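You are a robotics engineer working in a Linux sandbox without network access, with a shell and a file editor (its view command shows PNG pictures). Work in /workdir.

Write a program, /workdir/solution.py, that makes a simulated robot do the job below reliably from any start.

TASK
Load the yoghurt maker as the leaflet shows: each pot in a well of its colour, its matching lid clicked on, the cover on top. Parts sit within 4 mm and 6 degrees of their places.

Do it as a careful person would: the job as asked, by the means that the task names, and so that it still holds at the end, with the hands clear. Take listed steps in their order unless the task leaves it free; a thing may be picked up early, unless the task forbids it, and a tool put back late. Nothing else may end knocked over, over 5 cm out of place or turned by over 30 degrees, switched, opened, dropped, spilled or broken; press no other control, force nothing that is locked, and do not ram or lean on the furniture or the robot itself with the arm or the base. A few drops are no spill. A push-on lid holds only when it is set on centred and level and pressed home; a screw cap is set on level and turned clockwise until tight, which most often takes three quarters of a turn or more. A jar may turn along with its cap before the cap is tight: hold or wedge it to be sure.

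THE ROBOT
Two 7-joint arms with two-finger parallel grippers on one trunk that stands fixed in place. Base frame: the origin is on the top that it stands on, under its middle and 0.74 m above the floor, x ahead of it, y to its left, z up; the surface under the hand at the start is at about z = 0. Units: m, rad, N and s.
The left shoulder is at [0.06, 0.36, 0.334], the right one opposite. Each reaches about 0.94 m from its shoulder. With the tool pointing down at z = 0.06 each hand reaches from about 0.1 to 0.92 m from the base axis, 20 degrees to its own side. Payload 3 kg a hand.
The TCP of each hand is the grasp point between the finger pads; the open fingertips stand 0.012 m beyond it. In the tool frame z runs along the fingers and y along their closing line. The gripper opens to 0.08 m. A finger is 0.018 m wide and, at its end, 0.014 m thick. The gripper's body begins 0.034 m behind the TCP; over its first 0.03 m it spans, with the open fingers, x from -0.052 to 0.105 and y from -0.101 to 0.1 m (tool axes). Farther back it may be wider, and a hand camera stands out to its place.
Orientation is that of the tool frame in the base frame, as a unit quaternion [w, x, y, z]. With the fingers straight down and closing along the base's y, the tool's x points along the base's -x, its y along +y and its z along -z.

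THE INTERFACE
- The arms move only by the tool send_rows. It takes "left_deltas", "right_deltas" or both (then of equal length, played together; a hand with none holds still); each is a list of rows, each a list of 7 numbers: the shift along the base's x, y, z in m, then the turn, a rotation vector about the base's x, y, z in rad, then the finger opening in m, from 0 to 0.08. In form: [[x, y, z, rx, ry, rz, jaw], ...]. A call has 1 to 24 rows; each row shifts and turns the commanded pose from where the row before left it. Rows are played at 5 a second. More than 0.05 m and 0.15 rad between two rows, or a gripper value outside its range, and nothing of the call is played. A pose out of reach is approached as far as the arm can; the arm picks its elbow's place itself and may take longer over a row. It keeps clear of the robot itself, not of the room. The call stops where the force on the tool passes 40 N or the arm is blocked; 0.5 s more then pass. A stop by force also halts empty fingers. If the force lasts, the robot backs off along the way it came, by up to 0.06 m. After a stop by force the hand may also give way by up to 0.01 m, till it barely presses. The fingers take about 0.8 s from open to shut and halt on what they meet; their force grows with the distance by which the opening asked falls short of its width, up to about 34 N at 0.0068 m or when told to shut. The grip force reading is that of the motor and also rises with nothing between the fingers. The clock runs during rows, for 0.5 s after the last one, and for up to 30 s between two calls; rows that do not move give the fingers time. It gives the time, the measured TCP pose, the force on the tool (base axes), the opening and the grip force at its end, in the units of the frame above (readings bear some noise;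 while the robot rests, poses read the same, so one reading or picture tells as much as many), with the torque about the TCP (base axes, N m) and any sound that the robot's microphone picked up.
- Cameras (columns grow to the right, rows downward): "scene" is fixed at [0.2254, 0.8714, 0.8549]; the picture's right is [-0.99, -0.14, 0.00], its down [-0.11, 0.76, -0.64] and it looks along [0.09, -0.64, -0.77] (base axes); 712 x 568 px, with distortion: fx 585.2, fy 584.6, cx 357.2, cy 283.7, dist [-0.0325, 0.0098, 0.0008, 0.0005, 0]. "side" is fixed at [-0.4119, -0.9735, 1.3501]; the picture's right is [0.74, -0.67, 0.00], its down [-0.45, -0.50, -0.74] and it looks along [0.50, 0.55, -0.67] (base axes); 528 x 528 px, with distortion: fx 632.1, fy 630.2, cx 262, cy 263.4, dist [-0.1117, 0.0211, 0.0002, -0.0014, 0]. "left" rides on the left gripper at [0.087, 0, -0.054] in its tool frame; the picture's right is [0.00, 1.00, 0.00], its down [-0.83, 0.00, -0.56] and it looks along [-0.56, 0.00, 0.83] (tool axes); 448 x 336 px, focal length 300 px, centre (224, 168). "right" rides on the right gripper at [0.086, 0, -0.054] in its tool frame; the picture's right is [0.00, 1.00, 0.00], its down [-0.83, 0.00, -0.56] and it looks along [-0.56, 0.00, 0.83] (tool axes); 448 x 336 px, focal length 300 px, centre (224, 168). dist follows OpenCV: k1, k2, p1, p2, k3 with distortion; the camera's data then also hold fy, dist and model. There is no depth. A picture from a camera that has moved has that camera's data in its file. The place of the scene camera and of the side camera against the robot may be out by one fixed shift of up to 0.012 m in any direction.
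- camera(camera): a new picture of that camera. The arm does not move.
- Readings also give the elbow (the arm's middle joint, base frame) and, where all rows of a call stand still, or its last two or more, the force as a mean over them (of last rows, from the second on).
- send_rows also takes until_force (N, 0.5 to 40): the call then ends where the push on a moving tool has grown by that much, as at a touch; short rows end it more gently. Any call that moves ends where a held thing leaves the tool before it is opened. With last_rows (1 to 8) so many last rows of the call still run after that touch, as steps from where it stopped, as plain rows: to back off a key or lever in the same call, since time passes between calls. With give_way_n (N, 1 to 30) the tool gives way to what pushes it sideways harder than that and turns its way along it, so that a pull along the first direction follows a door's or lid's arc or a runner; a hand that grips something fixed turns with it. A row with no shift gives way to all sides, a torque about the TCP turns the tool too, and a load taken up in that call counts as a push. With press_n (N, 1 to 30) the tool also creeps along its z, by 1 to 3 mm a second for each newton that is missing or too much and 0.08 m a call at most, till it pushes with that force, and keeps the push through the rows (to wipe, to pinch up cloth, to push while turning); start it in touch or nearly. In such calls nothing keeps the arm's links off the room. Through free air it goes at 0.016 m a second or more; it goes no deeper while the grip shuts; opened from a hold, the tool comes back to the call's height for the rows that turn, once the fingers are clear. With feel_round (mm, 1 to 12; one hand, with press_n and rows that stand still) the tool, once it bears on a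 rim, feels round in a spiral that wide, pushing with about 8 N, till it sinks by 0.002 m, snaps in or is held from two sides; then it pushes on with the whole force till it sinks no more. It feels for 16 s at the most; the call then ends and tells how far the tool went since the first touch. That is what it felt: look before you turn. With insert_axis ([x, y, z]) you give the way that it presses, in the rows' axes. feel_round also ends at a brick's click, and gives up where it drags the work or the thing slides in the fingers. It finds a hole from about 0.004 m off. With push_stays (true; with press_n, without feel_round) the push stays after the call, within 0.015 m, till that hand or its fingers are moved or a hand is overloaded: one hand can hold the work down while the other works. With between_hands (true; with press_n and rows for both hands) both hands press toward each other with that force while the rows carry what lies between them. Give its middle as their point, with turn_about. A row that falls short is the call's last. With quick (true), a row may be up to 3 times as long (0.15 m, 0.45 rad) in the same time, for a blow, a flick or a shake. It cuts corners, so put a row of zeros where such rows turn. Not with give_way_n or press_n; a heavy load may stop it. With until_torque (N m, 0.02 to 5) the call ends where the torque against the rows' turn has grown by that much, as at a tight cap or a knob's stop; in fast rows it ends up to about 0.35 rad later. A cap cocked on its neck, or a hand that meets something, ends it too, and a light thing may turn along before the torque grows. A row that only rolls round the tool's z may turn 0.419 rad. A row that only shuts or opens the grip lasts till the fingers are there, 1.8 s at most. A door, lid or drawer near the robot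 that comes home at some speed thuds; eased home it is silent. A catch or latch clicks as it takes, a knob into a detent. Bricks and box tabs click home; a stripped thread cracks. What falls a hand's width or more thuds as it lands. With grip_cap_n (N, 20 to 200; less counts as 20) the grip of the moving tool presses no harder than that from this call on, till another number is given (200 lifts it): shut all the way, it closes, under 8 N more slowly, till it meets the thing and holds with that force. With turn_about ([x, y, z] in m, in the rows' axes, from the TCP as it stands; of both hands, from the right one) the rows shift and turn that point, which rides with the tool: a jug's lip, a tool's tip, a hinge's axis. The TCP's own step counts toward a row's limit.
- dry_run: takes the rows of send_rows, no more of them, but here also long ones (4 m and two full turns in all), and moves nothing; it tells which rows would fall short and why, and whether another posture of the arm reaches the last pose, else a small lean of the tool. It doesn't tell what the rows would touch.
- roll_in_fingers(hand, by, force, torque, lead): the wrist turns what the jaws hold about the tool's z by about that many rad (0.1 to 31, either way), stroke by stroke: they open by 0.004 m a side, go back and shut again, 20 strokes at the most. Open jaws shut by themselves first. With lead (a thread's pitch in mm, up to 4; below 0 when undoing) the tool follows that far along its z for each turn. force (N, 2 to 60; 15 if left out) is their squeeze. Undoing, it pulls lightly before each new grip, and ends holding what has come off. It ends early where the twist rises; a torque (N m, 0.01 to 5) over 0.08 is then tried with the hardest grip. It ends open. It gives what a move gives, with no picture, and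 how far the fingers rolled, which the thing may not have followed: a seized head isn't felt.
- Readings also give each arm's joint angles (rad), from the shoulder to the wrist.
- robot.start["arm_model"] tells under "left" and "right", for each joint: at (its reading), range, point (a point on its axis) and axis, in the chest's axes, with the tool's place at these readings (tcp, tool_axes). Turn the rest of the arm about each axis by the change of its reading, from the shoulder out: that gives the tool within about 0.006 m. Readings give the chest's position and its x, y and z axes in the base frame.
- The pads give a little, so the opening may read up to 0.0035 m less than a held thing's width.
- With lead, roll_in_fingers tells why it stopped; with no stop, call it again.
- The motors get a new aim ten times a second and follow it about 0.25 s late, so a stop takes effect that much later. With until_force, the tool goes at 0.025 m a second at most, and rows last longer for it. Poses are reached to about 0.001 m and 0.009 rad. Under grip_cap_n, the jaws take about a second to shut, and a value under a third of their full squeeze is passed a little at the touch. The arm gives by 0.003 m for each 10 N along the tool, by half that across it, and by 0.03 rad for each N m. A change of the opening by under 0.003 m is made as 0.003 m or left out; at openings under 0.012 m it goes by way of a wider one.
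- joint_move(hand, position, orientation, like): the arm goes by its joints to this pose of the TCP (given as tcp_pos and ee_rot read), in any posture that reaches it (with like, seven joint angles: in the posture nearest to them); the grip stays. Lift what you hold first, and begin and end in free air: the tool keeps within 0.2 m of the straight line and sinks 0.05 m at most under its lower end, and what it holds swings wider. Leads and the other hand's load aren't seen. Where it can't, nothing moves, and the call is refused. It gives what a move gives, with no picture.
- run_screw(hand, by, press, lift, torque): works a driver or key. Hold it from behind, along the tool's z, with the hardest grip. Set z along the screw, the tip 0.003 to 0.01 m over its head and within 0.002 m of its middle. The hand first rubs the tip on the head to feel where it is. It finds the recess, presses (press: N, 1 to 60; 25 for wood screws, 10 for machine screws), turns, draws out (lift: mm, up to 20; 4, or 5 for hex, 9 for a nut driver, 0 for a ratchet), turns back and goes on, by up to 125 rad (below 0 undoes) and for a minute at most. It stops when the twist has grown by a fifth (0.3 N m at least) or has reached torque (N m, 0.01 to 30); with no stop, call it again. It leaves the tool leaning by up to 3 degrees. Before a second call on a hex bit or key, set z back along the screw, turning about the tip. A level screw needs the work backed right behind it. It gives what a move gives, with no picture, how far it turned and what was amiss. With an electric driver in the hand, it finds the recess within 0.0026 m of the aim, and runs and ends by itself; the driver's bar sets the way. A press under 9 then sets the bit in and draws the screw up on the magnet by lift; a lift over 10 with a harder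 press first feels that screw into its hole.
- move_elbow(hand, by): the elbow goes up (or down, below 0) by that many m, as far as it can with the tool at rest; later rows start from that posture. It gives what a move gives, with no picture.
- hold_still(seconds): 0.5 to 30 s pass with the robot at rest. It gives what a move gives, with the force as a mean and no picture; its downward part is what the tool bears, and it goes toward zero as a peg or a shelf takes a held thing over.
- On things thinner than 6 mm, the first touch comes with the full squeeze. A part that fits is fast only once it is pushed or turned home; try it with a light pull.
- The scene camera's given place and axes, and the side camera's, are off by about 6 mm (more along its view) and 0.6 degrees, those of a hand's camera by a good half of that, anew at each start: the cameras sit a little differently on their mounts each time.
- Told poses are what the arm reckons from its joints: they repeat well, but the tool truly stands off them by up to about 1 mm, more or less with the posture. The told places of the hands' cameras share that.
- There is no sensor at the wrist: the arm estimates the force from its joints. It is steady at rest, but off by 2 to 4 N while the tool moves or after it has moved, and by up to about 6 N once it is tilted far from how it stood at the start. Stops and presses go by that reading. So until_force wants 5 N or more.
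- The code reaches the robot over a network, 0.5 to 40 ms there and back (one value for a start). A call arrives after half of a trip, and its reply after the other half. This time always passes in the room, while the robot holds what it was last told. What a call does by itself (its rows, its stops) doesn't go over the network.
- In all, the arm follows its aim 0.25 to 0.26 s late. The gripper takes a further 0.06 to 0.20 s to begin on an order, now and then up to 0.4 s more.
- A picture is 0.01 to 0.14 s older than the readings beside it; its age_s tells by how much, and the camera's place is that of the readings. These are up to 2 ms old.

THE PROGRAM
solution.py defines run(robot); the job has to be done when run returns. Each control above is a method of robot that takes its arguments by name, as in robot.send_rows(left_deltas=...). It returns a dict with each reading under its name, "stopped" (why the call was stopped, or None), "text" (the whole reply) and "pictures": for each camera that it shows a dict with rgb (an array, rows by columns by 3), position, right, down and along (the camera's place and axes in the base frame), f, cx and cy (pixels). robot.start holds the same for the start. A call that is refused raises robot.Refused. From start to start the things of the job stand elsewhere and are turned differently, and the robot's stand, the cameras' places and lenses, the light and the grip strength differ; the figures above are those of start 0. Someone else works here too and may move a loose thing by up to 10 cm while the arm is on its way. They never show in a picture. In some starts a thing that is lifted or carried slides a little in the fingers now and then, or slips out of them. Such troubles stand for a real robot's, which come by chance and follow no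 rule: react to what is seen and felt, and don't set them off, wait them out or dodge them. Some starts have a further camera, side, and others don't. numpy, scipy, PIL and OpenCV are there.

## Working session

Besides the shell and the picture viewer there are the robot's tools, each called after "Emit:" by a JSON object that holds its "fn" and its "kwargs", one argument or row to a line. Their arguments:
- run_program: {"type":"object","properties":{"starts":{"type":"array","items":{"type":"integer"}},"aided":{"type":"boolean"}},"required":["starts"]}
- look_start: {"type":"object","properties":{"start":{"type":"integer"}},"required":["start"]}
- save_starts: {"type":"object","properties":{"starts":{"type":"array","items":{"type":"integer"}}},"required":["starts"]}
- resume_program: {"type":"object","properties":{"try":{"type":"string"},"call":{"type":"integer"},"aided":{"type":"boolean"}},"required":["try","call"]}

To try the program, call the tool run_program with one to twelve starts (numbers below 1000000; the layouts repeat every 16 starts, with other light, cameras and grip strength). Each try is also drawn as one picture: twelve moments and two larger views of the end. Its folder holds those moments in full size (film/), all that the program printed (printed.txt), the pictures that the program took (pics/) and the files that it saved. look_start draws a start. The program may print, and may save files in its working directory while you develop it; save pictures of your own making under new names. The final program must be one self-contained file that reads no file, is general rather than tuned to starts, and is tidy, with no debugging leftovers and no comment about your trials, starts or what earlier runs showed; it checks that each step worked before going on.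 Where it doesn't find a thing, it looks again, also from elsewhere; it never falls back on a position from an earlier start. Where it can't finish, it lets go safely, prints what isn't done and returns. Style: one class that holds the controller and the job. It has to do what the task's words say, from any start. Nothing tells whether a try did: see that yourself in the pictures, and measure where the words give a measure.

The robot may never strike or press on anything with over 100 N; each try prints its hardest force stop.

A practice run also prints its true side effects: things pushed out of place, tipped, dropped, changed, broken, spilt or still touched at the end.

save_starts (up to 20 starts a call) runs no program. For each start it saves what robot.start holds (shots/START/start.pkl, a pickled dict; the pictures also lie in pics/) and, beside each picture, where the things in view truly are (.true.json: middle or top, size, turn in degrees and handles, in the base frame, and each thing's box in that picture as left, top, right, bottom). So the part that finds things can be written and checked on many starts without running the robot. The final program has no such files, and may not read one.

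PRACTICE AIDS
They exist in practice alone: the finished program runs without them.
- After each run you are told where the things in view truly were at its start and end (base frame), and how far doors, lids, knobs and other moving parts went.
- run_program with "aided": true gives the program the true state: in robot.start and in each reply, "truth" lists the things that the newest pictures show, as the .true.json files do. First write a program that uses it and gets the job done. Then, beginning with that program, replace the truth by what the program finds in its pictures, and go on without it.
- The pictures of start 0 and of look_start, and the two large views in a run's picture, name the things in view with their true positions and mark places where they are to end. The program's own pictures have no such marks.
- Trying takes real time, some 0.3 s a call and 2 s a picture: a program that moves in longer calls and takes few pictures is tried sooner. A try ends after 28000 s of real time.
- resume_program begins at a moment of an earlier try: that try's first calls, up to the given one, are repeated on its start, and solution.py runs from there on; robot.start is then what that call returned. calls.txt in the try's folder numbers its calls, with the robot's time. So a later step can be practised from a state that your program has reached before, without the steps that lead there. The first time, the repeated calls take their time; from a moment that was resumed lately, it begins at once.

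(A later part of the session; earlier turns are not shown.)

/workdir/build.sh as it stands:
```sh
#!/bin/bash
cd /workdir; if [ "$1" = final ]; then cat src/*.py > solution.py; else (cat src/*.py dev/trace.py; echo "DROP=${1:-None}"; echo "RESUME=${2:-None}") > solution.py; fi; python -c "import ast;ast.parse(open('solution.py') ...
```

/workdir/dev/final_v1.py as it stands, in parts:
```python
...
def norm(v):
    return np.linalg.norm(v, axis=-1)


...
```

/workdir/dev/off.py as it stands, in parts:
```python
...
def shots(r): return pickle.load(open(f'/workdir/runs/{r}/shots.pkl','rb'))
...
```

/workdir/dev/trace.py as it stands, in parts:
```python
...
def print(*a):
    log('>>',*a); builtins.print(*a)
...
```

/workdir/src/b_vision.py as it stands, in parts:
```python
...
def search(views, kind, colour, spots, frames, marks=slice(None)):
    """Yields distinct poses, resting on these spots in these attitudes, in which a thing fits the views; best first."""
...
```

```bash
cd /workdir && python - <<'E'
import pickle,glob,numpy as np,collections,cv2
from types import SimpleNamespace
after=[];before=[]
for r in sorted(glob.glob('runs/02[47]*')+glob.glob('runs/01[234]*')):
    S=pickle.load(open(r+'/shots.pkl','rb'))
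    for s in S:
        T=s['truth'] or []; n=sum(k[0]=='lid' for k in s['state']['fitted'])
        z=[t['centre'][2] for t in T if t['name'].endswith('lid') and .07<t['centre'][2]<.082]
        if n==6 and s['name']=='sight_load': after+=z
        if n==0 and s['name']=='check_seated': before+=z
print('all clicked',sorted(collections.Counter(np.round(after,4).tolist()).items()))
print('set on, before the press',sorted(collections.Counter(np.round(before,4).tolist()).items()))
ims=[]
for n in range(100,112):
    f=sorted(glob.glob(f'runs/026_start{n}/film/*.png'))[-1]; im=cv2.imread(f); im=cv2.resize(im,(400,320)); cv2.putText(im,str(n),(5,20),0,.7,(0,255,255),2); ims.append(im)
cv2.imwrite('/tmp/m.png',np.vstack([np.hstack(ims[i:i+4]) for i in (0,4,8)]))
E
awk 'NR>1{d=$2-p} {p=$2; printf "%s%s ", ($4=="camera"?"\n"$1"@"$2" cam:":""), ($4=="camera"?"":($4=="joint_move"?"j":($4=="dry_run"?"d":sprintf("%.1f",d))))}' runs/026_start109/calls.txt | tail -24 | cut -c1-100
```

```text
all clicked [(0.077, 153), (0.078, 3)]
set on, before the press [(0.078, 24)]
200@290.5 cam: 1.8 1.1 1.2 0.7 
205@295.3 cam: 1.2 3.3 1.6 1.0 1.3 0.7 
212@304.5 cam: 1.6 j j d 1.4 
218@311.7 cam: 1.2 4.3 1.5 d 1.3 5.3 4.2 0.7 
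227@330.7 cam: 1.2 2.2 1.7 1.0 1.5 0.7 
234@339.0 cam: 1.4 d 1.6 2.2 2.1 1.2 0.9 1.3 j j j j j d 0.8 
250@359.9 cam: 1.4 4.1 1.8 d 1.3 5.2 0.7 
258@374.8 cam: 1.3 2.1 2.0 0.9 1.5 0.8 
265@383.4 cam: 1.4 d 1.5 2.0 2.1 1.2 0.9 1.9 j j j j j d 0.8 
281@403.1 cam: 1.2 4.1 1.9 d 1.3 5.1 0.7 
289@418.0 cam: 1.2 1.1 2.2 1.6 1.0 1.3 0.7 
297@427.1 cam: 2.6 d 1.4 2.0 1.1 1.7 j j j j j d 0.8 
311@448.5 cam: 1.2 4.2 2.5 d 1.3 4.9 0.8 
319@463.8 cam: 1.2 2.6 2.1 0.9 1.3 0.7 
326@472.7 cam: 1.4 d 1.3 2.1 2.1 2.2 1.1 0.9 1.6 j j j j d 0.7 
342@493.5 cam: 1.2 4.1 1.8 d 1.4 5.1 0.7 
350@508.1 cam: 1.3 1.1 1.1 2.4 2.3 0.9 1.4 0.7 
359@519.3 cam: 1.4 d 1.3 2.0 2.2 1.1 0.9 1.5 j j d 0.8 
372@533.2 cam: 1.3 4.2 1.7 d 1.3 5.4 0.7 
380@548.2 cam: 1.3 1.1 1.1 2.2 1.9 0.9 1.3 0.8 
389@558.8 cam: 1.4 d 1.5 2.1 2.1 1.1 1.0 1.3 j j j j j d 0.7 
405@579.2 cam: 1.2 4.1 1.2 d 1.3 5.4 4.1 0.7 
414@597.9 cam: 1.2 4.9 1.8 1.0 2.0 0.8 
421@609.6 cam: j j 
```

View /tmp/m.png

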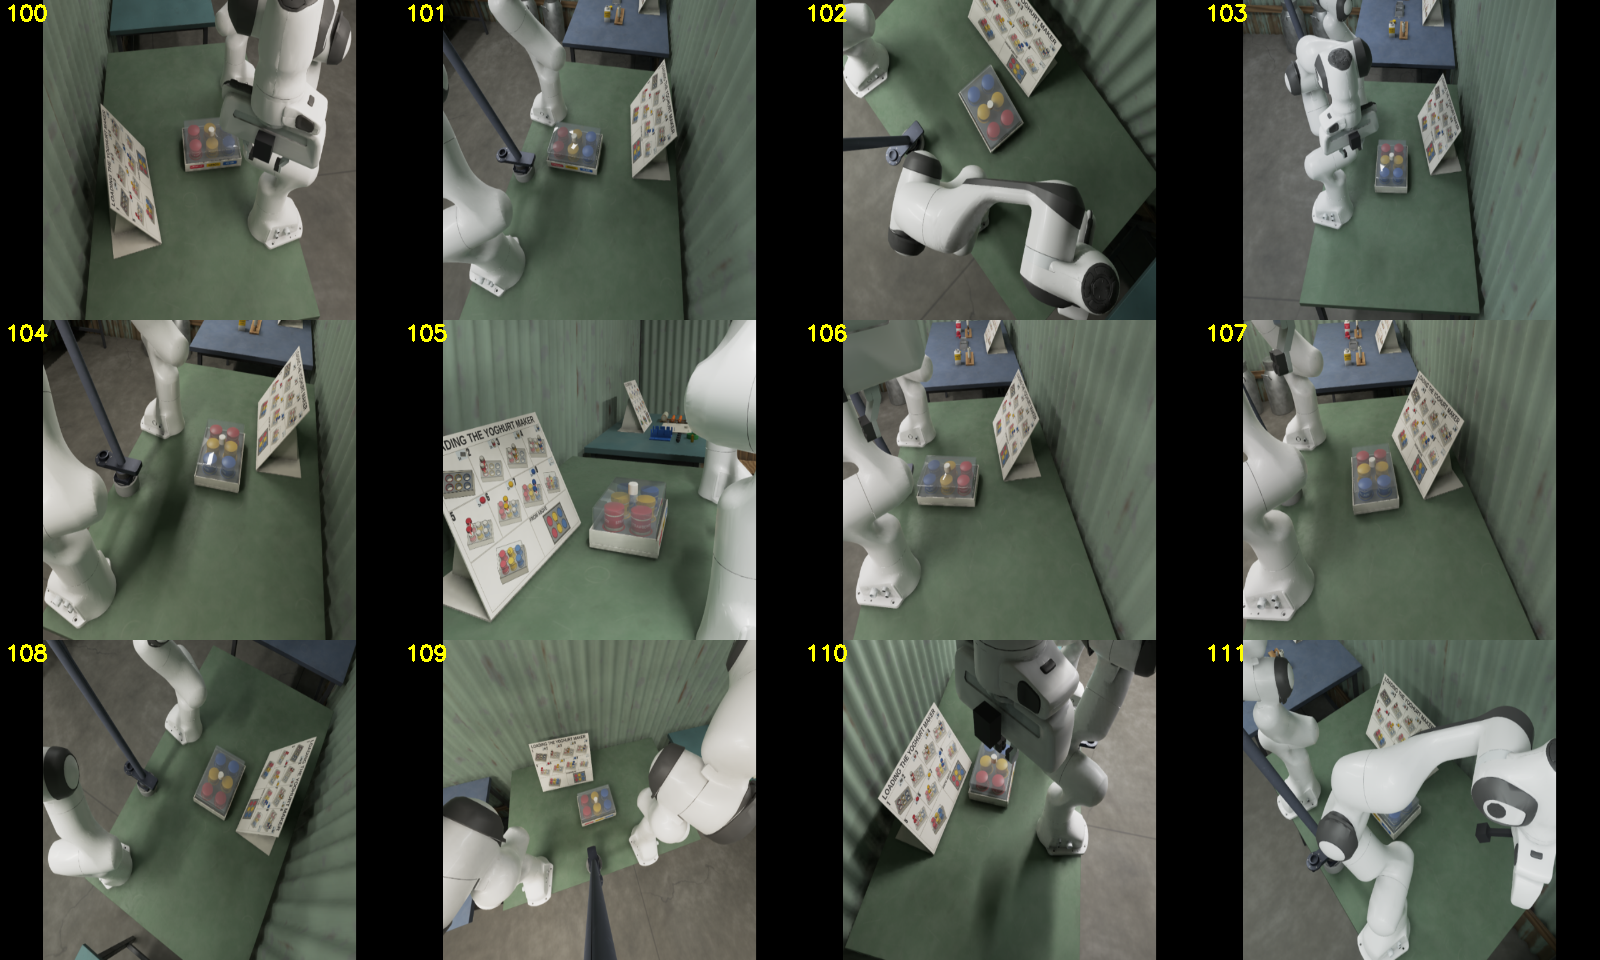

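```bash
cd /workdir && python - <<'E'
import pickle,glob,numpy as np,re
for r in sorted(glob.glob('runs/02[47]*')+glob.glob('runs/01[234]*')):
    S=pickle.load(open(r+'/shots.pkl','rb')); L=open(r+'/log.txt').read().split('\n')
    last=[s for s in S if sum(k[0]=='lid' for k in s['state']['fitted'])==6 and s['name']=='sight_load']
    if not last: continue
    high=[t for t in last[-1]['truth'] if t['name'].endswith('lid') and t['centre'][2]>.0775]
    for i,l in enumerate(L):
        if 'heard: snap' in l or ('snap' in l):
            m=re.search(r'\[([-\d.]+), ([-\d.]+), ([-\d.]+)\] w([\d.]+) F\[.*?, ([-\d.]+)\] ',l); p=np.array(list(map(float,m.groups())))
            hi=any(np.hypot(*(p[:2]-t['centre'][:2]))<.012 for t in high)
            if hi or p[4]<12 or p[3]>.02: print(r[5:],'HIGH' if hi else 'low ',re.sub(r'q\[[^]]*\]','',l)[:150])
    for t in high: print('   ',r[5:],t)
E
```

```text
012_start0 HIGH    527.9 send_ l [0.358, 0.1757, 0.0967] w0.0137 F[0.3, -0.4, 2.6]  heard: snap stopped in row 8 (left hand): the force on the tool changed by as much
    012_start0 {'name': 'red lid', 'centre': [0.358, 0.176, 0.078], 'size': [0.056, 0.056, 0.012], 'yaw': 134.0, 'tilt': 0, 'foot_top_z': [0.072, 0.084]}
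013_start22 HIGH    369.1 send_ r [0.3027, -0.2235, 0.0966] w0.0139 F[-0.1, -0.5, 2.0]  heard: snap stopped in row 7 (right hand): the force on the tool changed by as 
    013_start22 {'name': 'red lid', 'centre': [0.304, -0.223, 0.078], 'size': [0.056, 0.056, 0.012], 'yaw': -151.0, 'tilt': 0, 'foot_top_z': [0.072, 0.084]}
013_start41 HIGH   1088.6 send_ l [0.283, 0.0003, 0.0965] w0.0140 F[-4.2, 0.4, 2.5]  heard: snap stopped in row 7 (left hand): the force on the tool changed by as much
    013_start41 {'name': 'yellow lid', 'centre': [0.282, 0.0, 0.078], 'size': [0.056, 0.056, 0.012], 'yaw': -17.0, 'tilt': 0, 'foot_top_z': [0.072, 0.084]}
```

```bash
cd /workdir && sed -n 297,304p runs/026_start109/calls.txt && cat > solution.py <<'E'
def run(robot):
    def show(tag, r):
        print(tag, [l[:90] for l in r["text"].split("\n") if "stopped" in l or "heard" in l or "tcp_pos" in l or "wrist_force" in l],
              [(t["name"], t["centre"], t.get("foot_top_z")) for t in r.get("truth") or [] if t["name"] == "yellow lid"])
    show("before", robot.start)
    hand = min(("left", "right"), key=lambda h: robot.start[h + "_tcp_pos"][2])
    for force in (20, 30):
        show(force, robot.send_rows(**{hand + "_deltas": [[0] * 6 + [0.014]] * 8}, press_n=force, insert_axis=[0, 0, -1]))
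    show("up", robot.send_rows(**{hand + "_deltas": [[0, 0, 0.03, 0, 0, 0, 0.014]] + [[0] * 6 + [0.014]] * 2}))
E
```

```text
297 427.1 s camera
298 429.7 s send_rows
299 429.7 s dry_run
300 431.1 s send_rows
301 433.1 s send_rows
302 434.2 s send_rows
303 435.9 s send_rows
304 438.4 s joint_move
```

Emit:
{"fn": "resume_program", "kwargs": {
  "try": "026_start109",
  "call": 301,
  "aided": true
}}

```text
start 109: the program ran to its end; ended at 437 s after 3 calls; force stops 1, the hardest at 53 N; side effects: none; picture: runs/031_start109/film.png
truly, at the start (base frame, m): yoghurt maker middle [0.315, -0.088, 0.022], turned -89.0 degrees; strawberry pot middle [0.147, 0.191, 0.033], turned -165.0 degrees; strawberry pot middle [0.461, 0.12, 0.033], turned 4.0 degrees; mango pot middle [0.253, 0.208, 0.033], turned 75.0 degrees; mango pot middle [0.133, 0.012, 0.033], turned 55.0 degrees; plain pot middle [0.206, 0.104, 0.033], turned 118.0 degrees; plain pot middle [0.26, 0.345, 0.033], turned 145.0 degrees; clear cover middle [0.566, -0.357, 0.04], turned 119.0 degrees; red lid middle [0.222, -0.363, 0.006], turned 58.0 degrees; red lid middle [0.285, -0.581, 0.006], turned 120.0 degrees; yellow lid middle [0.151, -0.147, 0.006], turned -95.0 degrees; yellow lid middle [0.378, -0.49, 0.006], turned -67.0 degrees; blue lid middle [0.152, -0.248, 0.006], turned -61.0 degrees; blue lid middle [0.373, -0.295, 0.006], turned -171.0 degrees; leaflet middle [0.615, 0.095, 0.133], turned -92.0 degrees
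truly, at the end (base frame, m): yoghurt maker middle [0.315, -0.088, 0.022], turned -89.0 degrees; strawberry pot middle [0.351, -0.012, 0.047], turned 142.0 degrees; strawberry pot middle [0.276, -0.013, 0.047], turned -17.0 degrees; mango pot middle [0.352, -0.088, 0.047], turned 45.0 degrees; mango pot middle [0.278, -0.088, 0.047], turned 62.0 degrees; plain pot middle [0.279, -0.165, 0.047], turned 104.0 degrees; plain pot middle [0.355, -0.163, 0.047], turned 85.0 degrees; clear cover middle [0.566, -0.357, 0.04], turned 119.0 degrees; red lid middle [0.351, -0.012, 0.077], turned 88.0 degrees; red lid middle [0.276, -0.013, 0.077], turned -135.0 degrees; yellow lid middle [0.151, -0.147, 0.006], turned -95.0 degrees; yellow lid middle [0.278, -0.088, 0.078], turned 7.0 degrees; blue lid middle [0.152, -0.248, 0.006], turned -61.0 degrees; blue lid middle [0.373, -0.295, 0.006], turned -171.0 degrees; leaflet middle [0.615, 0.095, 0.133], turned -92.0 degrees
before ['left_tcp_pos: [0.2293, 0.6241, 0.6546]', 'left_wrist_force: [1.2, -2.0, -1.4]', 'right_tcp_pos: [0.2766, -0.0864, 0.0966]', 'right_wrist_force: [-0.7, 1.1, 4.2]', 'heard: snap', 'stopped in row 7 (right hand): the force on the tool changed by as much as was asked; the '] [('yellow lid', [0.151, -0.147, 0.006], [0.0, 0.012]), ('yellow lid', [0.278, -0.088, 0.078], [0.072, 0.084])]
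20 ['left_tcp_pos: [0.2292, 0.6242, 0.6546]', 'left_wrist_force: [1.1, -2.0, -1.4]', 'right_tcp_pos: [0.2768, -0.0859, 0.0964]', 'right_wrist_force: [-6.4, -2.8, 19.2]'] [('yellow lid', [0.151, -0.147, 0.006], [0.0, 0.012]), ('yellow lid', [0.278, -0.088, 0.078], [0.072, 0.084])]
30 ['left_tcp_pos: [0.2293, 0.6241, 0.6546]', 'left_wrist_force: [2.1, -1.2, -0.8]', 'right_tcp_pos: [0.2772, -0.0853, 0.0964]', 'right_wrist_force: [-0.8, 1.6, 1.3]', 'stopped in row 2 (right hand): the force on the tool passed its limit at 53 N (the reading'] [('yellow lid', [0.151, -0.147, 0.006], [0.0, 0.012]), ('yellow lid', [0.278, -0.088, 0.078], [0.072, 0.084])]
up ['left_tcp_pos: [0.2293, 0.6241, 0.6546]', 'left_wrist_force: [2.0, -1.2, -0.5]', 'right_tcp_pos: [0.2768, -0.0852, 0.1262]', 'right_wrist_force: [-0.8, -0.3, -0.7]'] [('yellow lid', [0.151, -0.147, 0.006], [0.0, 0.012]), ('yellow lid', [0.278, -0.088, 0.078], [0.072, 0.084])]
```

```bash
cd /workdir && ./build.sh final && cmp solution.py dev/final_v1.py
```

```text
(no output)
```

Emit:
{"fn": "run_program", "kwargs": {
  "starts": [112,113,114,115,2016,3025,4034,5043,6060,7069,8078,9095]
}}

```text
start 112: the program ran to its end; ended at 715 s after 493 calls; force stops 0; side effects: none; picture: runs/032_start112/film.png
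truly, at the start (base frame, m): yoghurt maker middle [0.32, 0.1, 0.022], turned -90.0 degrees; strawberry pot middle [0.186, 0.382, 0.033], turned -33.0 degrees; strawberry pot middle [0.255, 0.392, 0.033], turned 149.0 degrees; mango pot middle [0.394, 0.381, 0.033], turned 166.0 degrees; mango pot middle [0.245, 0.554, 0.033], turned -65.0 degrees; plain pot middle [0.104, 0.184, 0.033], turned 71.0 degrees; plain pot middle [0.395, 0.47, 0.033], turned -18.0 degrees; clear cover middle [0.552, -0.235, 0.04], turned 170.0 degrees; red lid middle [0.294, -0.283, 0.006], turned 82.0 degrees; red lid middle [0.266, -0.091, 0.006], turned 169.0 degrees; yellow lid middle [0.147, -0.106, 0.006], turned -22.0 degrees; yellow lid middle [0.167, 0.08, 0.006], turned -49.0 degrees; blue lid middle [0.171, -0.233, 0.006], turned -63.0 degrees; blue lid middle [0.361, -0.132, 0.006], turned -97.0 degrees; leaflet middle [0.586, 0.257, 0.133], turned -93.0 degrees
truly, at the end (base frame, m): yoghurt maker middle [0.32, 0.1, 0.022], turned -90.0 degrees; strawberry pot middle [0.359, 0.176, 0.047], turned -123.0 degrees; strawberry pot middle [0.283, 0.176, 0.047], turned -143.0 degrees; mango pot middle [0.283, 0.1, 0.047], turned 143.0 degrees; mango pot middle [0.359, 0.099, 0.047], turned -95.0 degrees; plain pot middle [0.359, 0.023, 0.047], turned 86.0 degrees; plain pot middle [0.283, 0.023, 0.047], turned -92.0 degrees; clear cover middle [0.321, 0.099, 0.076], turned -90.0 degrees; red lid middle [0.359, 0.176, 0.077], turned 135.0 degrees; red lid middle [0.283, 0.176, 0.077], turned -176.0 degrees; yellow lid middle [0.359, 0.099, 0.077], turned 16.0 degrees; yellow lid middle [0.283, 0.1, 0.077], turned -34.0 degrees; blue lid middle [0.359, 0.023, 0.077], turned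 -18.0 degrees; blue lid middle [0.283, 0.023, 0.077], turned -97.0 degrees
The maker is loaded.

start 113: the program ran to its end; ended at 897 s after 633 calls; force stops 0; side effects: none; picture: runs/032_start113/film.png
truly, at the start (base frame, m): yoghurt maker middle [0.353, 0.019, 0.022], turned -86.0 degrees; strawberry pot middle [0.191, 0.412, 0.033], turned 88.0 degrees; strawberry pot middle [0.24, 0.236, 0.033], turned 168.0 degrees; mango pot middle [0.309, 0.311, 0.033], turned 91.0 degrees; mango pot middle [0.144, 0.1, 0.033], turned 143.0 degrees; plain pot middle [0.39, 0.387, 0.033], turned -93.0 degrees; plain pot middle [0.379, 0.472, 0.033], turned 157.0 degrees; clear cover middle [0.577, -0.169, 0.04], turned -93.0 degrees; red lid middle [0.182, -0.196, 0.006], turned 37.0 degrees; red lid middle [0.369, -0.219, 0.006], turned -71.0 degrees; yellow lid middle [0.165, -0.016, 0.006], turned 37.0 degrees; yellow lid middle [0.369, -0.347, 0.006], turned -176.0 degrees; blue lid middle [0.225, -0.482, 0.006], turned 4.0 degrees; blue lid middle [0.203, -0.314, 0.006], turned -30.0 degrees; leaflet middle [0.601, 0.195, 0.133], turned -94.0 degrees
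truly, at the end (base frame, m): yoghurt maker middle [0.353, 0.019, 0.022], turned -86.0 degrees; strawberry pot middle [0.386, 0.097, 0.047], turned -47.0 degrees; strawberry pot middle [0.31, 0.092, 0.047], turned 123.0 degrees; mango pot middle [0.391, 0.022, 0.047], turned 61.0 degrees; mango pot middle [0.314, 0.016, 0.047], turned 105.0 degrees; plain pot middle [0.32, -0.06, 0.047], turned -153.0 degrees; plain pot middle [0.395, -0.054, 0.047], turned 116.0 degrees; clear cover middle [0.353, 0.019, 0.076], turned -86.0 degrees; red lid middle [0.386, 0.097, 0.077], turned 75.0 degrees; red lid middle [0.31, 0.092, 0.077], turned -56.0 degrees; yellow lid middle [0.314, 0.016, 0.077], turned 44.0 degrees; yellow lid middle [0.391, 0.022, 0.077], turned -149.0 degrees; blue lid middle [0.32, -0.06, 0.077], turned 112.0 degrees; blue lid middle [0.395, -0.054, 0.077], turned 67.0 degrees
first blue pot: a move was stopped
first blue lid: a move was stopped
cover: a move was stopped
cover: a move was stopped
cover: it does not go all the way down
The maker is loaded.

start 114: the program ran to its end; ended at 843 s after 615 calls; force stops 0; side effects: none; picture: runs/032_start114/film.png
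truly, at the start (base frame, m): yoghurt maker middle [0.315, 0.104, 0.022], turned -88.0 degrees; strawberry pot middle [0.122, 0.059, 0.033], turned -3.0 degrees; strawberry pot middle [0.315, 0.418, 0.033], turned 155.0 degrees; mango pot middle [0.401, 0.411, 0.033], turned -145.0 degrees; mango pot middle [0.134, 0.252, 0.033], turned -14.0 degrees; plain pot middle [0.099, 0.536, 0.033], turned -110.0 degrees; plain pot middle [0.324, 0.309, 0.033], turned -156.0 degrees; clear cover middle [0.585, -0.112, 0.04], turned -178.0 degrees; red lid middle [0.273, -0.215, 0.006], turned -176.0 degrees; red lid middle [0.164, -0.065, 0.006], turned -121.0 degrees; yellow lid middle [0.196, -0.302, 0.006], turned -122.0 degrees; yellow lid middle [0.316, -0.121, 0.006], turned 152.0 degrees; blue lid middle [0.07, -0.187, 0.006], turned 0.0 degrees; blue lid middle [0.388, -0.269, 0.006], turned 47.0 degrees; leaflet middle [0.592, 0.274, 0.133], turned -83.0 degrees
truly, at the end (base frame, m): yoghurt maker middle [0.315, 0.104, 0.022], turned -88.0 degrees; strawberry pot middle [0.274, 0.179, 0.047], turned -34.0 degrees; strawberry pot middle [0.35, 0.181, 0.047], turned 109.0 degrees; mango pot middle [0.277, 0.102, 0.047], turned 147.0 degrees; mango pot middle [0.353, 0.105, 0.047], turned -103.0 degrees; plain pot middle [0.356, 0.029, 0.047], turned 127.0 degrees; plain pot middle [0.279, 0.027, 0.047], turned -178.0 degrees; clear cover middle [0.315, 0.104, 0.076], turned -88.0 degrees; red lid middle [0.35, 0.181, 0.077], turned -123.0 degrees; red lid middle [0.274, 0.179, 0.077], turned -83.0 degrees; yellow lid middle [0.353, 0.105, 0.077], turned -100.0 degrees; yellow lid middle [0.277, 0.102, 0.077], turned 152.0 degrees; blue lid middle [0.356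, 0.029, 0.077], turned 53.0 degrees; blue lid middle [0.279, 0.027, 0.077], turned 62.0 degrees
second red pot: it is not where it was
first yellow pot: a move was stopped
second blue pot: a move was stopped
second blue pot: a move was stopped
second blue pot: a move was stopped
The maker is loaded.

start 115: the program ran to its end; ended at 810 s after 532 calls; force stops 0; side effects: none; picture: runs/032_start115/film.png
truly, at the start (base frame, m): yoghurt maker middle [0.345, 0.019, 0.022], turned -93.0 degrees; strawberry pot middle [0.421, 0.236, 0.033], turned 81.0 degrees; strawberry pot middle [0.283, 0.483, 0.033], turned 80.0 degrees; mango pot middle [0.323, 0.234, 0.033], turned -94.0 degrees; mango pot middle [0.301, 0.344, 0.033], turned -50.0 degrees; plain pot middle [0.184, 0.399, 0.033], turned 75.0 degrees; plain pot middle [0.134, 0.196, 0.033], turned 95.0 degrees; clear cover middle [0.533, -0.298, 0.04], turned 133.0 degrees; red lid middle [0.326, -0.414, 0.006], turned -98.0 degrees; red lid middle [0.53, -0.046, 0.006], turned -87.0 degrees; yellow lid middle [0.111, 0.105, 0.006], turned -66.0 degrees; yellow lid middle [0.332, -0.247, 0.006], turned 14.0 degrees; blue lid middle [0.113, 0.012, 0.006], turned 10.0 degrees; blue lid middle [0.18, -0.281, 0.006], turned -27.0 degrees; leaflet middle [0.596, 0.243, 0.133], turned -91.0 degrees
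truly, at the end (base frame, m): yoghurt maker middle [0.345, 0.019, 0.022], turned -93.0 degrees; strawberry pot middle [0.312, 0.098, 0.047], turned 88.0 degrees; strawberry pot middle [0.388, 0.093, 0.047], turned 5.0 degrees; mango pot middle [0.308, 0.021, 0.047], turned -117.0 degrees; mango pot middle [0.384, 0.016, 0.047], turned -102.0 degrees; plain pot middle [0.379, -0.059, 0.047], turned 67.0 degrees; plain pot middle [0.303, -0.053, 0.047], turned 103.0 degrees; clear cover middle [0.346, 0.019, 0.076], turned -94.0 degrees; red lid middle [0.388, 0.093, 0.077], turned -127.0 degrees; red lid middle [0.312, 0.098, 0.077], turned -72.0 degrees; yellow lid middle [0.384, 0.016, 0.077], turned -119.0 degrees; yellow lid middle [0.308, 0.021, 0.077], turned 20.0 degrees; blue lid middle [0.303, -0.053, 0.077], turned -5.0 degrees; blue lid middle [0.379, -0.059, 0.077], turned 131.0 degrees
first blue pot: a move was stopped
The maker is loaded.

start 2016: the program ran to its end; ended at 704 s after 487 calls; force stops 0; side effects: none; picture: runs/032_start2016/film.png
truly, at the start (base frame, m): yoghurt maker middle [0.32, 0.1, 0.022], turned -90.0 degrees; strawberry pot middle [0.186, 0.382, 0.033], turned -33.0 degrees; strawberry pot middle [0.255, 0.392, 0.033], turned 149.0 degrees; mango pot middle [0.394, 0.381, 0.033], turned 166.0 degrees; mango pot middle [0.245, 0.554, 0.033], turned -65.0 degrees; plain pot middle [0.104, 0.184, 0.033], turned 71.0 degrees; plain pot middle [0.395, 0.47, 0.033], turned -18.0 degrees; clear cover middle [0.552, -0.235, 0.04], turned 170.0 degrees; red lid middle [0.294, -0.283, 0.006], turned 82.0 degrees; red lid middle [0.266, -0.091, 0.006], turned 169.0 degrees; yellow lid middle [0.147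, -0.106, 0.006], turned -22.0 degrees; yellow lid middle [0.167, 0.08, 0.006], turned -49.0 degrees; blue lid middle [0.171, -0.233, 0.006], turned -63.0 degrees; blue lid middle [0.361, -0.132, 0.006], turned -97.0 degrees; leaflet middle [0.586, 0.257, 0.133], turned -93.0 degrees
truly, at the end (base frame, m): yoghurt maker middle [0.32, 0.1, 0.022], turned -90.0 degrees; strawberry pot middle [0.359, 0.175, 0.047], turned -123.0 degrees; strawberry pot middle [0.282, 0.176, 0.047], turned -151.0 degrees; mango pot middle [0.282, 0.1, 0.047], turned 136.0 degrees; mango pot middle [0.358, 0.099, 0.047], turned -155.0 degrees; plain pot middle [0.358, 0.023, 0.047], turned -5.0 degrees; plain pot middle [0.283, 0.023, 0.047], turned -92.0 degrees; clear cover middle [0.32, 0.1, 0.076], turned -90.0 degrees; red lid middle [0.359, 0.175, 0.077], turned 134.0 degrees; red lid middle [0.282, 0.176, 0.078], turned -162.0 degrees; yellow lid middle [0.358, 0.099, 0.077], turned 31.0 degrees; yellow lid middle [0.282, 0.1, 0.077], turned -34.0 degrees; blue lid middle [0.358, 0.023, 0.077], turned -18.0 degrees; blue lid middle [0.283, 0.023, 0.077], turned -97.0 degrees
The maker is loaded.

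start 3025: the program ran to its end; ended at 699 s after 488 calls; force stops 0; side effects: none; picture: runs/032_start3025/film.png
truly, at the start (base frame, m): yoghurt maker middle [0.353, 0.019, 0.022], turned -86.0 degrees; strawberry pot middle [0.191, 0.412, 0.033], turned 88.0 degrees; strawberry pot middle [0.24, 0.236, 0.033], turned 168.0 degrees; mango pot middle [0.309, 0.311, 0.033], turned 92.0 degrees; mango pot middle [0.144, 0.1, 0.033], turned 143.0 degrees; plain pot middle [0.39, 0.387, 0.033], turned -93.0 degrees; plain pot middle [0.379, 0.472, 0.033], turned 157.0 degrees; clear cover middle [0.577, -0.169, 0.04], turned -93.0 degrees; red lid middle [0.182, -0.196, 0.006], turned 38.0 degrees; red lid middle [0.369, -0.219, 0.006], turned -71.0 degrees; yellow lid middle [0.165, -0.016, 0.006], turned 37.0 degrees; yellow lid middle [0.369, -0.347, 0.006], turned -176.0 degrees; blue lid middle [0.226, -0.482, 0.006], turned 4.0 degrees; blue lid middle [0.203, -0.314, 0.006], turned -30.0 degrees; leaflet middle [0.601, 0.195, 0.133], turned -94.0 degrees
truly, at the end (base frame, m): yoghurt maker middle [0.353, 0.019, 0.022], turned -86.0 degrees; strawberry pot middle [0.387, 0.097, 0.047], turned -48.0 degrees; strawberry pot middle [0.31, 0.092, 0.047], turned 122.0 degrees; mango pot middle [0.391, 0.022, 0.047], turned 61.0 degrees; mango pot middle [0.315, 0.017, 0.047], turned 105.0 degrees; plain pot middle [0.396, -0.055, 0.047], turned -146.0 degrees; plain pot middle [0.32, -0.058, 0.047], turned 59.0 degrees; clear cover middle [0.353, 0.02, 0.076], turned -87.0 degrees; red lid middle [0.387, 0.097, 0.077], turned 75.0 degrees; red lid middle [0.31, 0.092, 0.077], turned -48.0 degrees; yellow lid middle [0.315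, 0.017, 0.077], turned 44.0 degrees; yellow lid middle [0.391, 0.022, 0.077], turned -153.0 degrees; blue lid middle [0.32, -0.058, 0.077], turned 86.0 degrees; blue lid middle [0.396, -0.055, 0.077], turned 67.0 degrees
The maker is loaded.

start 4034: the program ran to its end; ended at 720 s after 509 calls; force stops 0; side effects: none; picture: runs/032_start4034/film.png
truly, at the start (base frame, m): yoghurt maker middle [0.315, 0.104, 0.022], turned -88.0 degrees; strawberry pot middle [0.122, 0.059, 0.033], turned -3.0 degrees; strawberry pot middle [0.315, 0.418, 0.033], turned 155.0 degrees; mango pot middle [0.401, 0.411, 0.033], turned -145.0 degrees; mango pot middle [0.134, 0.252, 0.033], turned -14.0 degrees; plain pot middle [0.099, 0.536, 0.033], turned -110.0 degrees; plain pot middle [0.324, 0.309, 0.033], turned -156.0 degrees; clear cover middle [0.585, -0.112, 0.04], turned -178.0 degrees; red lid middle [0.273, -0.215, 0.006], turned -176.0 degrees; red lid middle [0.164, -0.065, 0.006], turned -121.0 degrees; yellow lid middle [0.196, -0.302, 0.006], turned -122.0 degrees; yellow lid middle [0.316, -0.121, 0.006], turned 152.0 degrees; blue lid middle [0.07, -0.187, 0.006], turned 0.0 degrees; blue lid middle [0.388, -0.269, 0.006], turned 47.0 degrees; leaflet middle [0.592, 0.274, 0.133], turned -83.0 degrees
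truly, at the end (base frame, m): yoghurt maker middle [0.315, 0.104, 0.022], turned -88.0 degrees; strawberry pot middle [0.274, 0.179, 0.047], turned -27.0 degrees; strawberry pot middle [0.35, 0.182, 0.047], turned 162.0 degrees; mango pot middle [0.277, 0.102, 0.047], turned 154.0 degrees; mango pot middle [0.354, 0.105, 0.047], turned -37.0 degrees; plain pot middle [0.355, 0.029, 0.047], turned 107.0 degrees; plain pot middle [0.28, 0.026, 0.047], turned -178.0 degrees; clear cover middle [0.315, 0.104, 0.076], turned -88.0 degrees; red lid middle [0.35, 0.182, 0.077], turned -139.0 degrees; red lid middle [0.274, 0.179, 0.077], turned -68.0 degrees; yellow lid middle [0.354, 0.105, 0.077], turned -85.0 degrees; yellow lid middle [0.277, 0.102, 0.077], turned 145.0 degrees; blue lid middle [0.355, 0.029, 0.077], turned 52.0 degrees; blue lid middle [0.28, 0.026, 0.077], turned 61.0 degrees
The maker is loaded.

start 5043: the program ran to its end; ended at 808 s after 539 calls; force stops 0; side effects: none; picture: runs/032_start5043/film.png
truly, at the start (base frame, m): yoghurt maker middle [0.345, 0.019, 0.022], turned -93.0 degrees; strawberry pot middle [0.421, 0.236, 0.033], turned 81.0 degrees; strawberry pot middle [0.283, 0.483, 0.033], turned 80.0 degrees; mango pot middle [0.323, 0.234, 0.033], turned -94.0 degrees; mango pot middle [0.301, 0.344, 0.033], turned -50.0 degrees; plain pot middle [0.184, 0.399, 0.033], turned 75.0 degrees; plain pot middle [0.134, 0.196, 0.033], turned 95.0 degrees; clear cover middle [0.533, -0.298, 0.04], turned 133.0 degrees; red lid middle [0.326, -0.414, 0.006], turned -98.0 degrees; red lid middle [0.53, -0.046, 0.006], turned -87.0 degrees; yellow lid middle [0.111, 0.105, 0.006], turned -66.0 degrees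; yellow lid middle [0.332, -0.247, 0.006], turned 14.0 degrees; blue lid middle [0.113, 0.012, 0.006], turned 10.0 degrees; blue lid middle [0.18, -0.281, 0.006], turned -27.0 degrees; leaflet middle [0.596, 0.243, 0.133], turned -91.0 degrees
truly, at the end (base frame, m): yoghurt maker middle [0.345, 0.019, 0.022], turned -93.0 degrees; strawberry pot middle [0.312, 0.098, 0.047], turned 81.0 degrees; strawberry pot middle [0.389, 0.094, 0.047], turned 2.0 degrees; mango pot middle [0.308, 0.021, 0.047], turned -116.0 degrees; mango pot middle [0.383, 0.018, 0.047], turned -35.0 degrees; plain pot middle [0.379, -0.06, 0.047], turned 96.0 degrees; plain pot middle [0.304, -0.054, 0.047], turned 35.0 degrees; clear cover middle [0.346, 0.02, 0.076], turned -93.0 degrees; red lid middle [0.389, 0.094, 0.077], turned -135.0 degrees; red lid middle [0.312, 0.098, 0.077], turned -72.0 degrees; yellow lid middle [0.383, 0.018, 0.077], turned -112.0 degrees; yellow lid middle [0.308, 0.021, 0.077], turned 28.0 degrees; blue lid middle [0.304, -0.054, 0.077], turned -65.0 degrees; blue lid middle [0.379, -0.06, 0.077], turned 35.0 degrees
second red pot: it is not where it was
second blue lid: a move was stopped
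The maker is loaded.

start 6060: the program ran to its end; ended at 757 s after 523 calls; force stops 0; side effects: none; picture: runs/032_start6060/film.png
truly, at the start (base frame, m): yoghurt maker middle [0.342, 0.195, 0.022], turned 92.0 degrees; strawberry pot middle [0.366, 0.554, 0.033], turned -151.0 degrees; strawberry pot middle [0.171, 0.462, 0.033], turned -12.0 degrees; mango pot middle [0.141, 0.253, 0.033], turned -55.0 degrees; mango pot middle [0.299, 0.413, 0.033], turned 126.0 degrees; plain pot middle [0.432, 0.411, 0.033], turned -115.0 degrees; clear cover middle [0.599, -0.114, 0.04], turned 173.0 degrees; red lid middle [0.065, -0.121, 0.006], turned -88.0 degrees; red lid middle [0.142, 0.15, 0.006], turned 32.0 degrees; yellow lid middle [0.138, 0.049, 0.006], turned -3.0 degrees; yellow lid middle [0.383, -0.228, 0.006], turned 173.0 degrees; blue lid middle [0.192, -0.155, 0.006], turned 126.0 degrees; blue lid middle [0.323, -0.028, 0.006], turned -144.0 degrees; leaflet middle [0.611, 0.264, 0.133], turned -92.0 degrees
truly, at the end (base frame, m): yoghurt maker middle [0.342, 0.195, 0.022], turned 91.0 degrees; strawberry pot middle [0.383, 0.119, 0.047], turned 157.0 degrees; strawberry pot middle [0.306, 0.119, 0.047], turned 18.0 degrees; mango pot middle [0.304, 0.195, 0.047], turned -2.0 degrees; mango pot middle [0.381, 0.195, 0.047], turned -129.0 degrees; plain pot middle [0.302, 0.27, 0.047], turned 58.0 degrees; plain pot middle [0.378, 0.272, 0.047], turned -168.0 degrees; clear cover middle [0.342, 0.195, 0.076], turned -89.0 degrees; red lid middle [0.383, 0.119, 0.078], turned -14.0 degrees; red lid middle [0.306, 0.119, 0.077], turned 17.0 degrees; yellow lid middle [0.304, 0.195, 0.077], turned -33.0 degrees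; yellow lid middle [0.381, 0.195, 0.077], turned 173.0 degrees; blue lid middle [0.302, 0.27, 0.077], turned -122.0 degrees; blue lid middle [0.378, 0.272, 0.077], turned -136.0 degrees
The maker is loaded.

start 7069: the program ran to its end; ended at 598 s after 422 calls; force stops 0; side effects: none; picture: runs/032_start7069/film.png
truly, at the start (base frame, m): yoghurt maker middle [0.315, -0.088, 0.022], turned -89.0 degrees; strawberry pot middle [0.147, 0.191, 0.033], turned -165.0 degrees; strawberry pot middle [0.461, 0.12, 0.033], turned 4.0 degrees; mango pot middle [0.253, 0.208, 0.033], turned 75.0 degrees; mango pot middle [0.133, 0.012, 0.033], turned 55.0 degrees; plain pot middle [0.206, 0.104, 0.033], turned 118.0 degrees; plain pot middle [0.26, 0.345, 0.033], turned 145.0 degrees; clear cover middle [0.566, -0.357, 0.04], turned 119.0 degrees; red lid middle [0.222, -0.363, 0.006], turned 58.0 degrees; red lid middle [0.285, -0.581, 0.006], turned 120.0 degrees; yellow lid middle [0.151, -0.147, 0.006], turned -95.0 degrees; yellow lid middle [0.378, -0.49, 0.006], turned -67.0 degrees; blue lid middle [0.152, -0.248, 0.006], turned -61.0 degrees; leaflet middle [0.615, 0.095, 0.133], turned -92.0 degrees
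truly, at the end (base frame, m): yoghurt maker middle [0.315, -0.088, 0.022], turned -89.0 degrees; strawberry pot middle [0.351, -0.012, 0.047], turned 142.0 degrees; strawberry pot middle [0.275, -0.012, 0.047], turned -26.0 degrees; mango pot middle [0.354, -0.087, 0.047], turned 45.0 degrees; mango pot middle [0.278, -0.088, 0.047], turned 61.0 degrees; plain pot middle [0.279, -0.165, 0.047], turned 104.0 degrees; plain pot middle [0.355, -0.164, 0.047], turned 78.0 degrees; clear cover middle [0.315, -0.089, 0.076], turned 91.0 degrees; red lid middle [0.351, -0.012, 0.077], turned 89.0 degrees; red lid middle [0.275, -0.012, 0.077], turned -142.0 degrees; yellow lid middle [0.354, -0.087, 0.077], turned -73.0 degrees; yellow lid middle [0.278, -0.088, 0.077], turned 8.0 degrees; blue lid middle [0.355, -0.164, 0.077], turned -16.0 degrees; blue lid middle [0.279, -0.165, 0.077], turned -178.0 degrees
The maker is loaded.

start 8078: the program ran to its end; ended at 710 s after 491 calls; force stops 0; side effects: none; picture: runs/032_start8078/film.png
truly, at the start (base frame, m): yoghurt maker middle [0.36, 0.174, 0.022], turned -91.0 degrees; strawberry pot middle [0.08, 0.535, 0.033], turned 129.0 degrees; strawberry pot middle [0.187, 0.609, 0.033], turned -98.0 degrees; mango pot middle [0.336, 0.465, 0.033], turned -164.0 degrees; mango pot middle [0.321, 0.571, 0.033], turned 5.0 degrees; plain pot middle [0.245, 0.69, 0.033], turned -127.0 degrees; plain pot middle [0.439, 0.514, 0.033], turned 12.0 degrees; clear cover middle [0.524, -0.158, 0.04], turned -73.0 degrees; red lid middle [0.245, -0.178, 0.006], turned 23.0 degrees; red lid middle [0.285, -0.007, 0.006], turned -13.0 degrees; yellow lid middle [0.072, 0.151, 0.006], turned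 -126.0 degrees; yellow lid middle [0.204, 0.192, 0.006], turned 21.0 degrees; blue lid middle [0.091, -0.189, 0.006], turned 133.0 degrees; blue lid middle [0.167, 0.012, 0.006], turned -139.0 degrees; leaflet middle [0.611, 0.324, 0.133], turned -98.0 degrees
truly, at the end (base frame, m): yoghurt maker middle [0.36, 0.174, 0.022], turned -91.0 degrees; strawberry pot middle [0.4, 0.249, 0.047], turned 101.0 degrees; strawberry pot middle [0.325, 0.252, 0.047], turned 134.0 degrees; mango pot middle [0.398, 0.174, 0.047], turned 113.0 degrees; mango pot middle [0.322, 0.176, 0.047], turned -75.0 degrees; plain pot middle [0.397, 0.097, 0.047], turned 121.0 degrees; plain pot middle [0.32, 0.099, 0.047], turned -62.0 degrees; clear cover middle [0.359, 0.175, 0.076], turned -92.0 degrees; red lid middle [0.4, 0.249, 0.077], turned 68.0 degrees; red lid middle [0.325, 0.252, 0.077], turned -13.0 degrees; yellow lid middle [0.398, 0.174, 0.077], turned 175.0 degrees; yellow lid middle [0.322, 0.176, 0.077], turned -3.0 degrees; blue lid middle [0.397, 0.097, 0.077], turned -145.0 degrees; blue lid middle [0.32, 0.099, 0.077], turned -169.0 degrees
second red pot: a move was stopped
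The maker is loaded.

start 9095: the program ran to its end; ended at 658 s after 462 calls; force stops 0; side effects: none; picture: runs/032_start9095/film.png
truly, at the start (base frame, m): yoghurt maker middle [0.33, -0.121, 0.022], turned -89.0 degrees; strawberry pot middle [0.367, 0.116, 0.033], turned 146.0 degrees; strawberry pot middle [0.169, 0.114, 0.033], turned 68.0 degrees; mango pot middle [0.342, 0.203, 0.033], turned 24.0 degrees; mango pot middle [0.282, 0.29, 0.033], turned 163.0 degrees; plain pot middle [0.369, 0.338, 0.033], turned 39.0 degrees; plain pot middle [0.125, 0.026, 0.033], turned 3.0 degrees; clear cover middle [0.582, -0.409, 0.04], turned 116.0 degrees; red lid middle [0.235, -0.406, 0.006], turned 63.0 degrees; red lid middle [0.136, -0.07, 0.006], turned 69.0 degrees; yellow lid middle [0.137, -0.181, 0.006], turned 102.0 degrees; yellow lid middle [0.091, -0.483, 0.006], turned -65.0 degrees; blue lid middle [0.502, -0.193, 0.006], turned -161.0 degrees; blue lid middle [0.031, -0.202, 0.006], turned -6.0 degrees; leaflet middle [0.614, 0.09, 0.133], turned -79.0 degrees
truly, at the end (base frame, m): yoghurt maker middle [0.33, -0.121, 0.022], turned -89.0 degrees; strawberry pot middle [0.29, -0.046, 0.047], turned 124.0 degrees; strawberry pot middle [0.367, -0.043, 0.047], turned 31.0 degrees; mango pot middle [0.292, -0.122, 0.047], turned 1.0 degrees; mango pot middle [0.369, -0.119, 0.047], turned 110.0 degrees; plain pot middle [0.37, -0.196, 0.047], turned 18.0 degrees; plain pot middle [0.294, -0.198, 0.047], turned 9.0 degrees; clear cover middle [0.33, -0.121, 0.076], turned 92.0 degrees; red lid middle [0.367, -0.043, 0.077], turned 25.0 degrees; red lid middle [0.29, -0.046, 0.077], turned 111.0 degrees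; yellow lid middle [0.292, -0.122, 0.077], turned 117.0 degrees; yellow lid middle [0.369, -0.119, 0.077], turned -12.0 degrees; blue lid middle [0.294, -0.198, 0.077], turned -176.0 degrees; blue lid middle [0.37, -0.196, 0.077], turned 54.0 degrees
The maker is loaded.
```

```bash
cd /workdir && cmp solution.py dev/final_v1.py && cmp solution.py runs/032_start9095/solution.py && python - <<'E'
import numpy as np,glob,cv2,re
# maker x y yaw | pots red red yellow yellow blue blue (mm) | cover x y yaw
D={100:"239 16 180 316 53 316 -21 240 -21 239 53 164 55 163 -22 239 17 179",
101:"242 134 -1 167 173 165 96 241 96 243 172 319 171 317 95 242 134 179",
102:"350 -152 83 304 -223 378 -232 388 -156 313 -147 322 -71 398 -81 350 -152 84",
103:"330 -121 -89 290 -47 367 -43 292 -122 368 -120 370 -197 294 -198 330 -121 92",
104:"352 211 -86 310 286 386 290 391 213 315 209 320 134 396 137 352 212 94",
105:"320 0 -90 357 75 282 76 357 -1 282 1 282 -76 357 -77 320 0 -90",
106:"230 -14 171 312 11 300 -64 236 22 224 -52 162 36 149 -39 230 -15 171",
107:"359 -8 -90 398 67 320 67 398 -9 322 -8 398 -84 322 -85 359 -8 -89",
108:"342 195 91 382 120 306 119 304 195 381 196 303 269 378 273 341 196 -89",
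109:"315 -88 -89 351 -12 276 -14 353 -88 278 -89 279 -166 355 -164 314 -87 -89",
110:"360 174 -92 401 249 325 252 399 174 323 176 397 97 320 100 360 175 -92",
111:"350 26 -86 383 105 307 100 388 28 312 24 393 -47 317 -53 350 26 94",
112:"320 100 -90 359 176 283 176 283 100 359 99 359 23 283 23 321 99 -90",
113:"353 19 -86 386 97 310 92 391 22 314 16 320 -60 395 -54 353 19 -86",
114:"315 104 -88 274 179 350 181 277 102 353 105 356 29 279 27 315 104 -88",
115:"345 19 -93 312 98 388 93 308 21 384 16 379 -59 303 -53 346 19 -94",
2016:"320 100 -90 359 175 282 176 282 100 358 99 358 23 283 23 320 100 -90",
3025:"353 19 -86 387 97 310 92 391 22 315 17 396 -55 320 -58 353 20 -87",
4034:"315 104 -88 274 179 350 182 277 102 354 105 355 29 280 26 315 104 -88",
5043:"345 19 -93 312 98 389 94 308 21 383 18 379 -60 304 -54 346 20 -93",
6060:"342 195 91 383 119 306 119 304 195 381 195 302 270 378 272 342 195 -89",
7069:"315 -88 -89 351 -12 275 -12 354 -87 278 -88 279 -165 355 -164 315 -89 91",
8078:"360 174 -91 400 249 325 252 398 174 322 176 397 97 320 99 359 175 -92",
9095:"330 -121 -89 290 -46 367 -43 292 -122 369 -119 370 -196 294 -198 330 -121 92"}
W=[]
for n,s in D.items():
    v=np.array(s.split(),float); a=np.radians(v[2]); R=np.array([[np.cos(a),-np.sin(a)],[np.sin(a),np.cos(a)]])
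    P=(v[3:15].reshape(6,2)-v[:2])@R; want=np.column_stack([np.repeat([-76,0,76],2),38*np.sign(P[:,1])])
    W.append((np.linalg.norm(P-want,axis=1).max(),np.linalg.norm(v[15:17]-v[:2]),abs((v[17]-v[2]+90)%180-90)))
print('worst pot mm, cover mm, cover deg',np.max(W,0).round(1))
tot=0
for n in D:
    r=glob.glob(f'runs/0[23][62]_start{n}')[0]; c=''.join({'send_rows':'s','dry_run':'d','joint_move':'j','camera':'c'}[l.split()[-1]] for l in open(r+'/calls.txt'))
    # grasp, dry run, carry rows, then at once opening, rising and a look round: the fingers were found empty
    k=len(re.findall(r'cs{3,5}j*d+s{3,7}j+scj+scj+sc',c)); p=open(r+'/printed.txt').read(); m=p.count('was stopped')+p.count('not in the fingers'); tot+=m
    if k or m: print(n,'stops',m,'found empty',k,end=' | ')
print(tot)
ims=[]
for n in list(D)[12:]:
    f=sorted(glob.glob(f'runs/032_start{n}/film/*.png'))[-1]; im=cv2.resize(cv2.imread(f),(400,320)); cv2.putText(im,str(n),(5,20),0,.7,(0,255,255),2); ims.append(im)
cv2.imwrite('/tmp/m.png',np.vstack([np.hstack(ims[i:i+4]) for i in (0,4,8)]))
E
```

```text
worst pot mm, cover mm, cover deg [2.3 1.4 1. ]
100 stops 2 found empty 2 | 103 stops 1 found empty 0 | 104 stops 1 found empty 1 | 105 stops 1 found empty 1 | 111 stops 2 found empty 2 | 113 stops 4 found empty 4 | 114 stops 4 found empty 4 | 115 stops 1 found empty 1 | 5043 stops 1 found empty 1 | 8078 stops 1 found empty 1 | 18
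```

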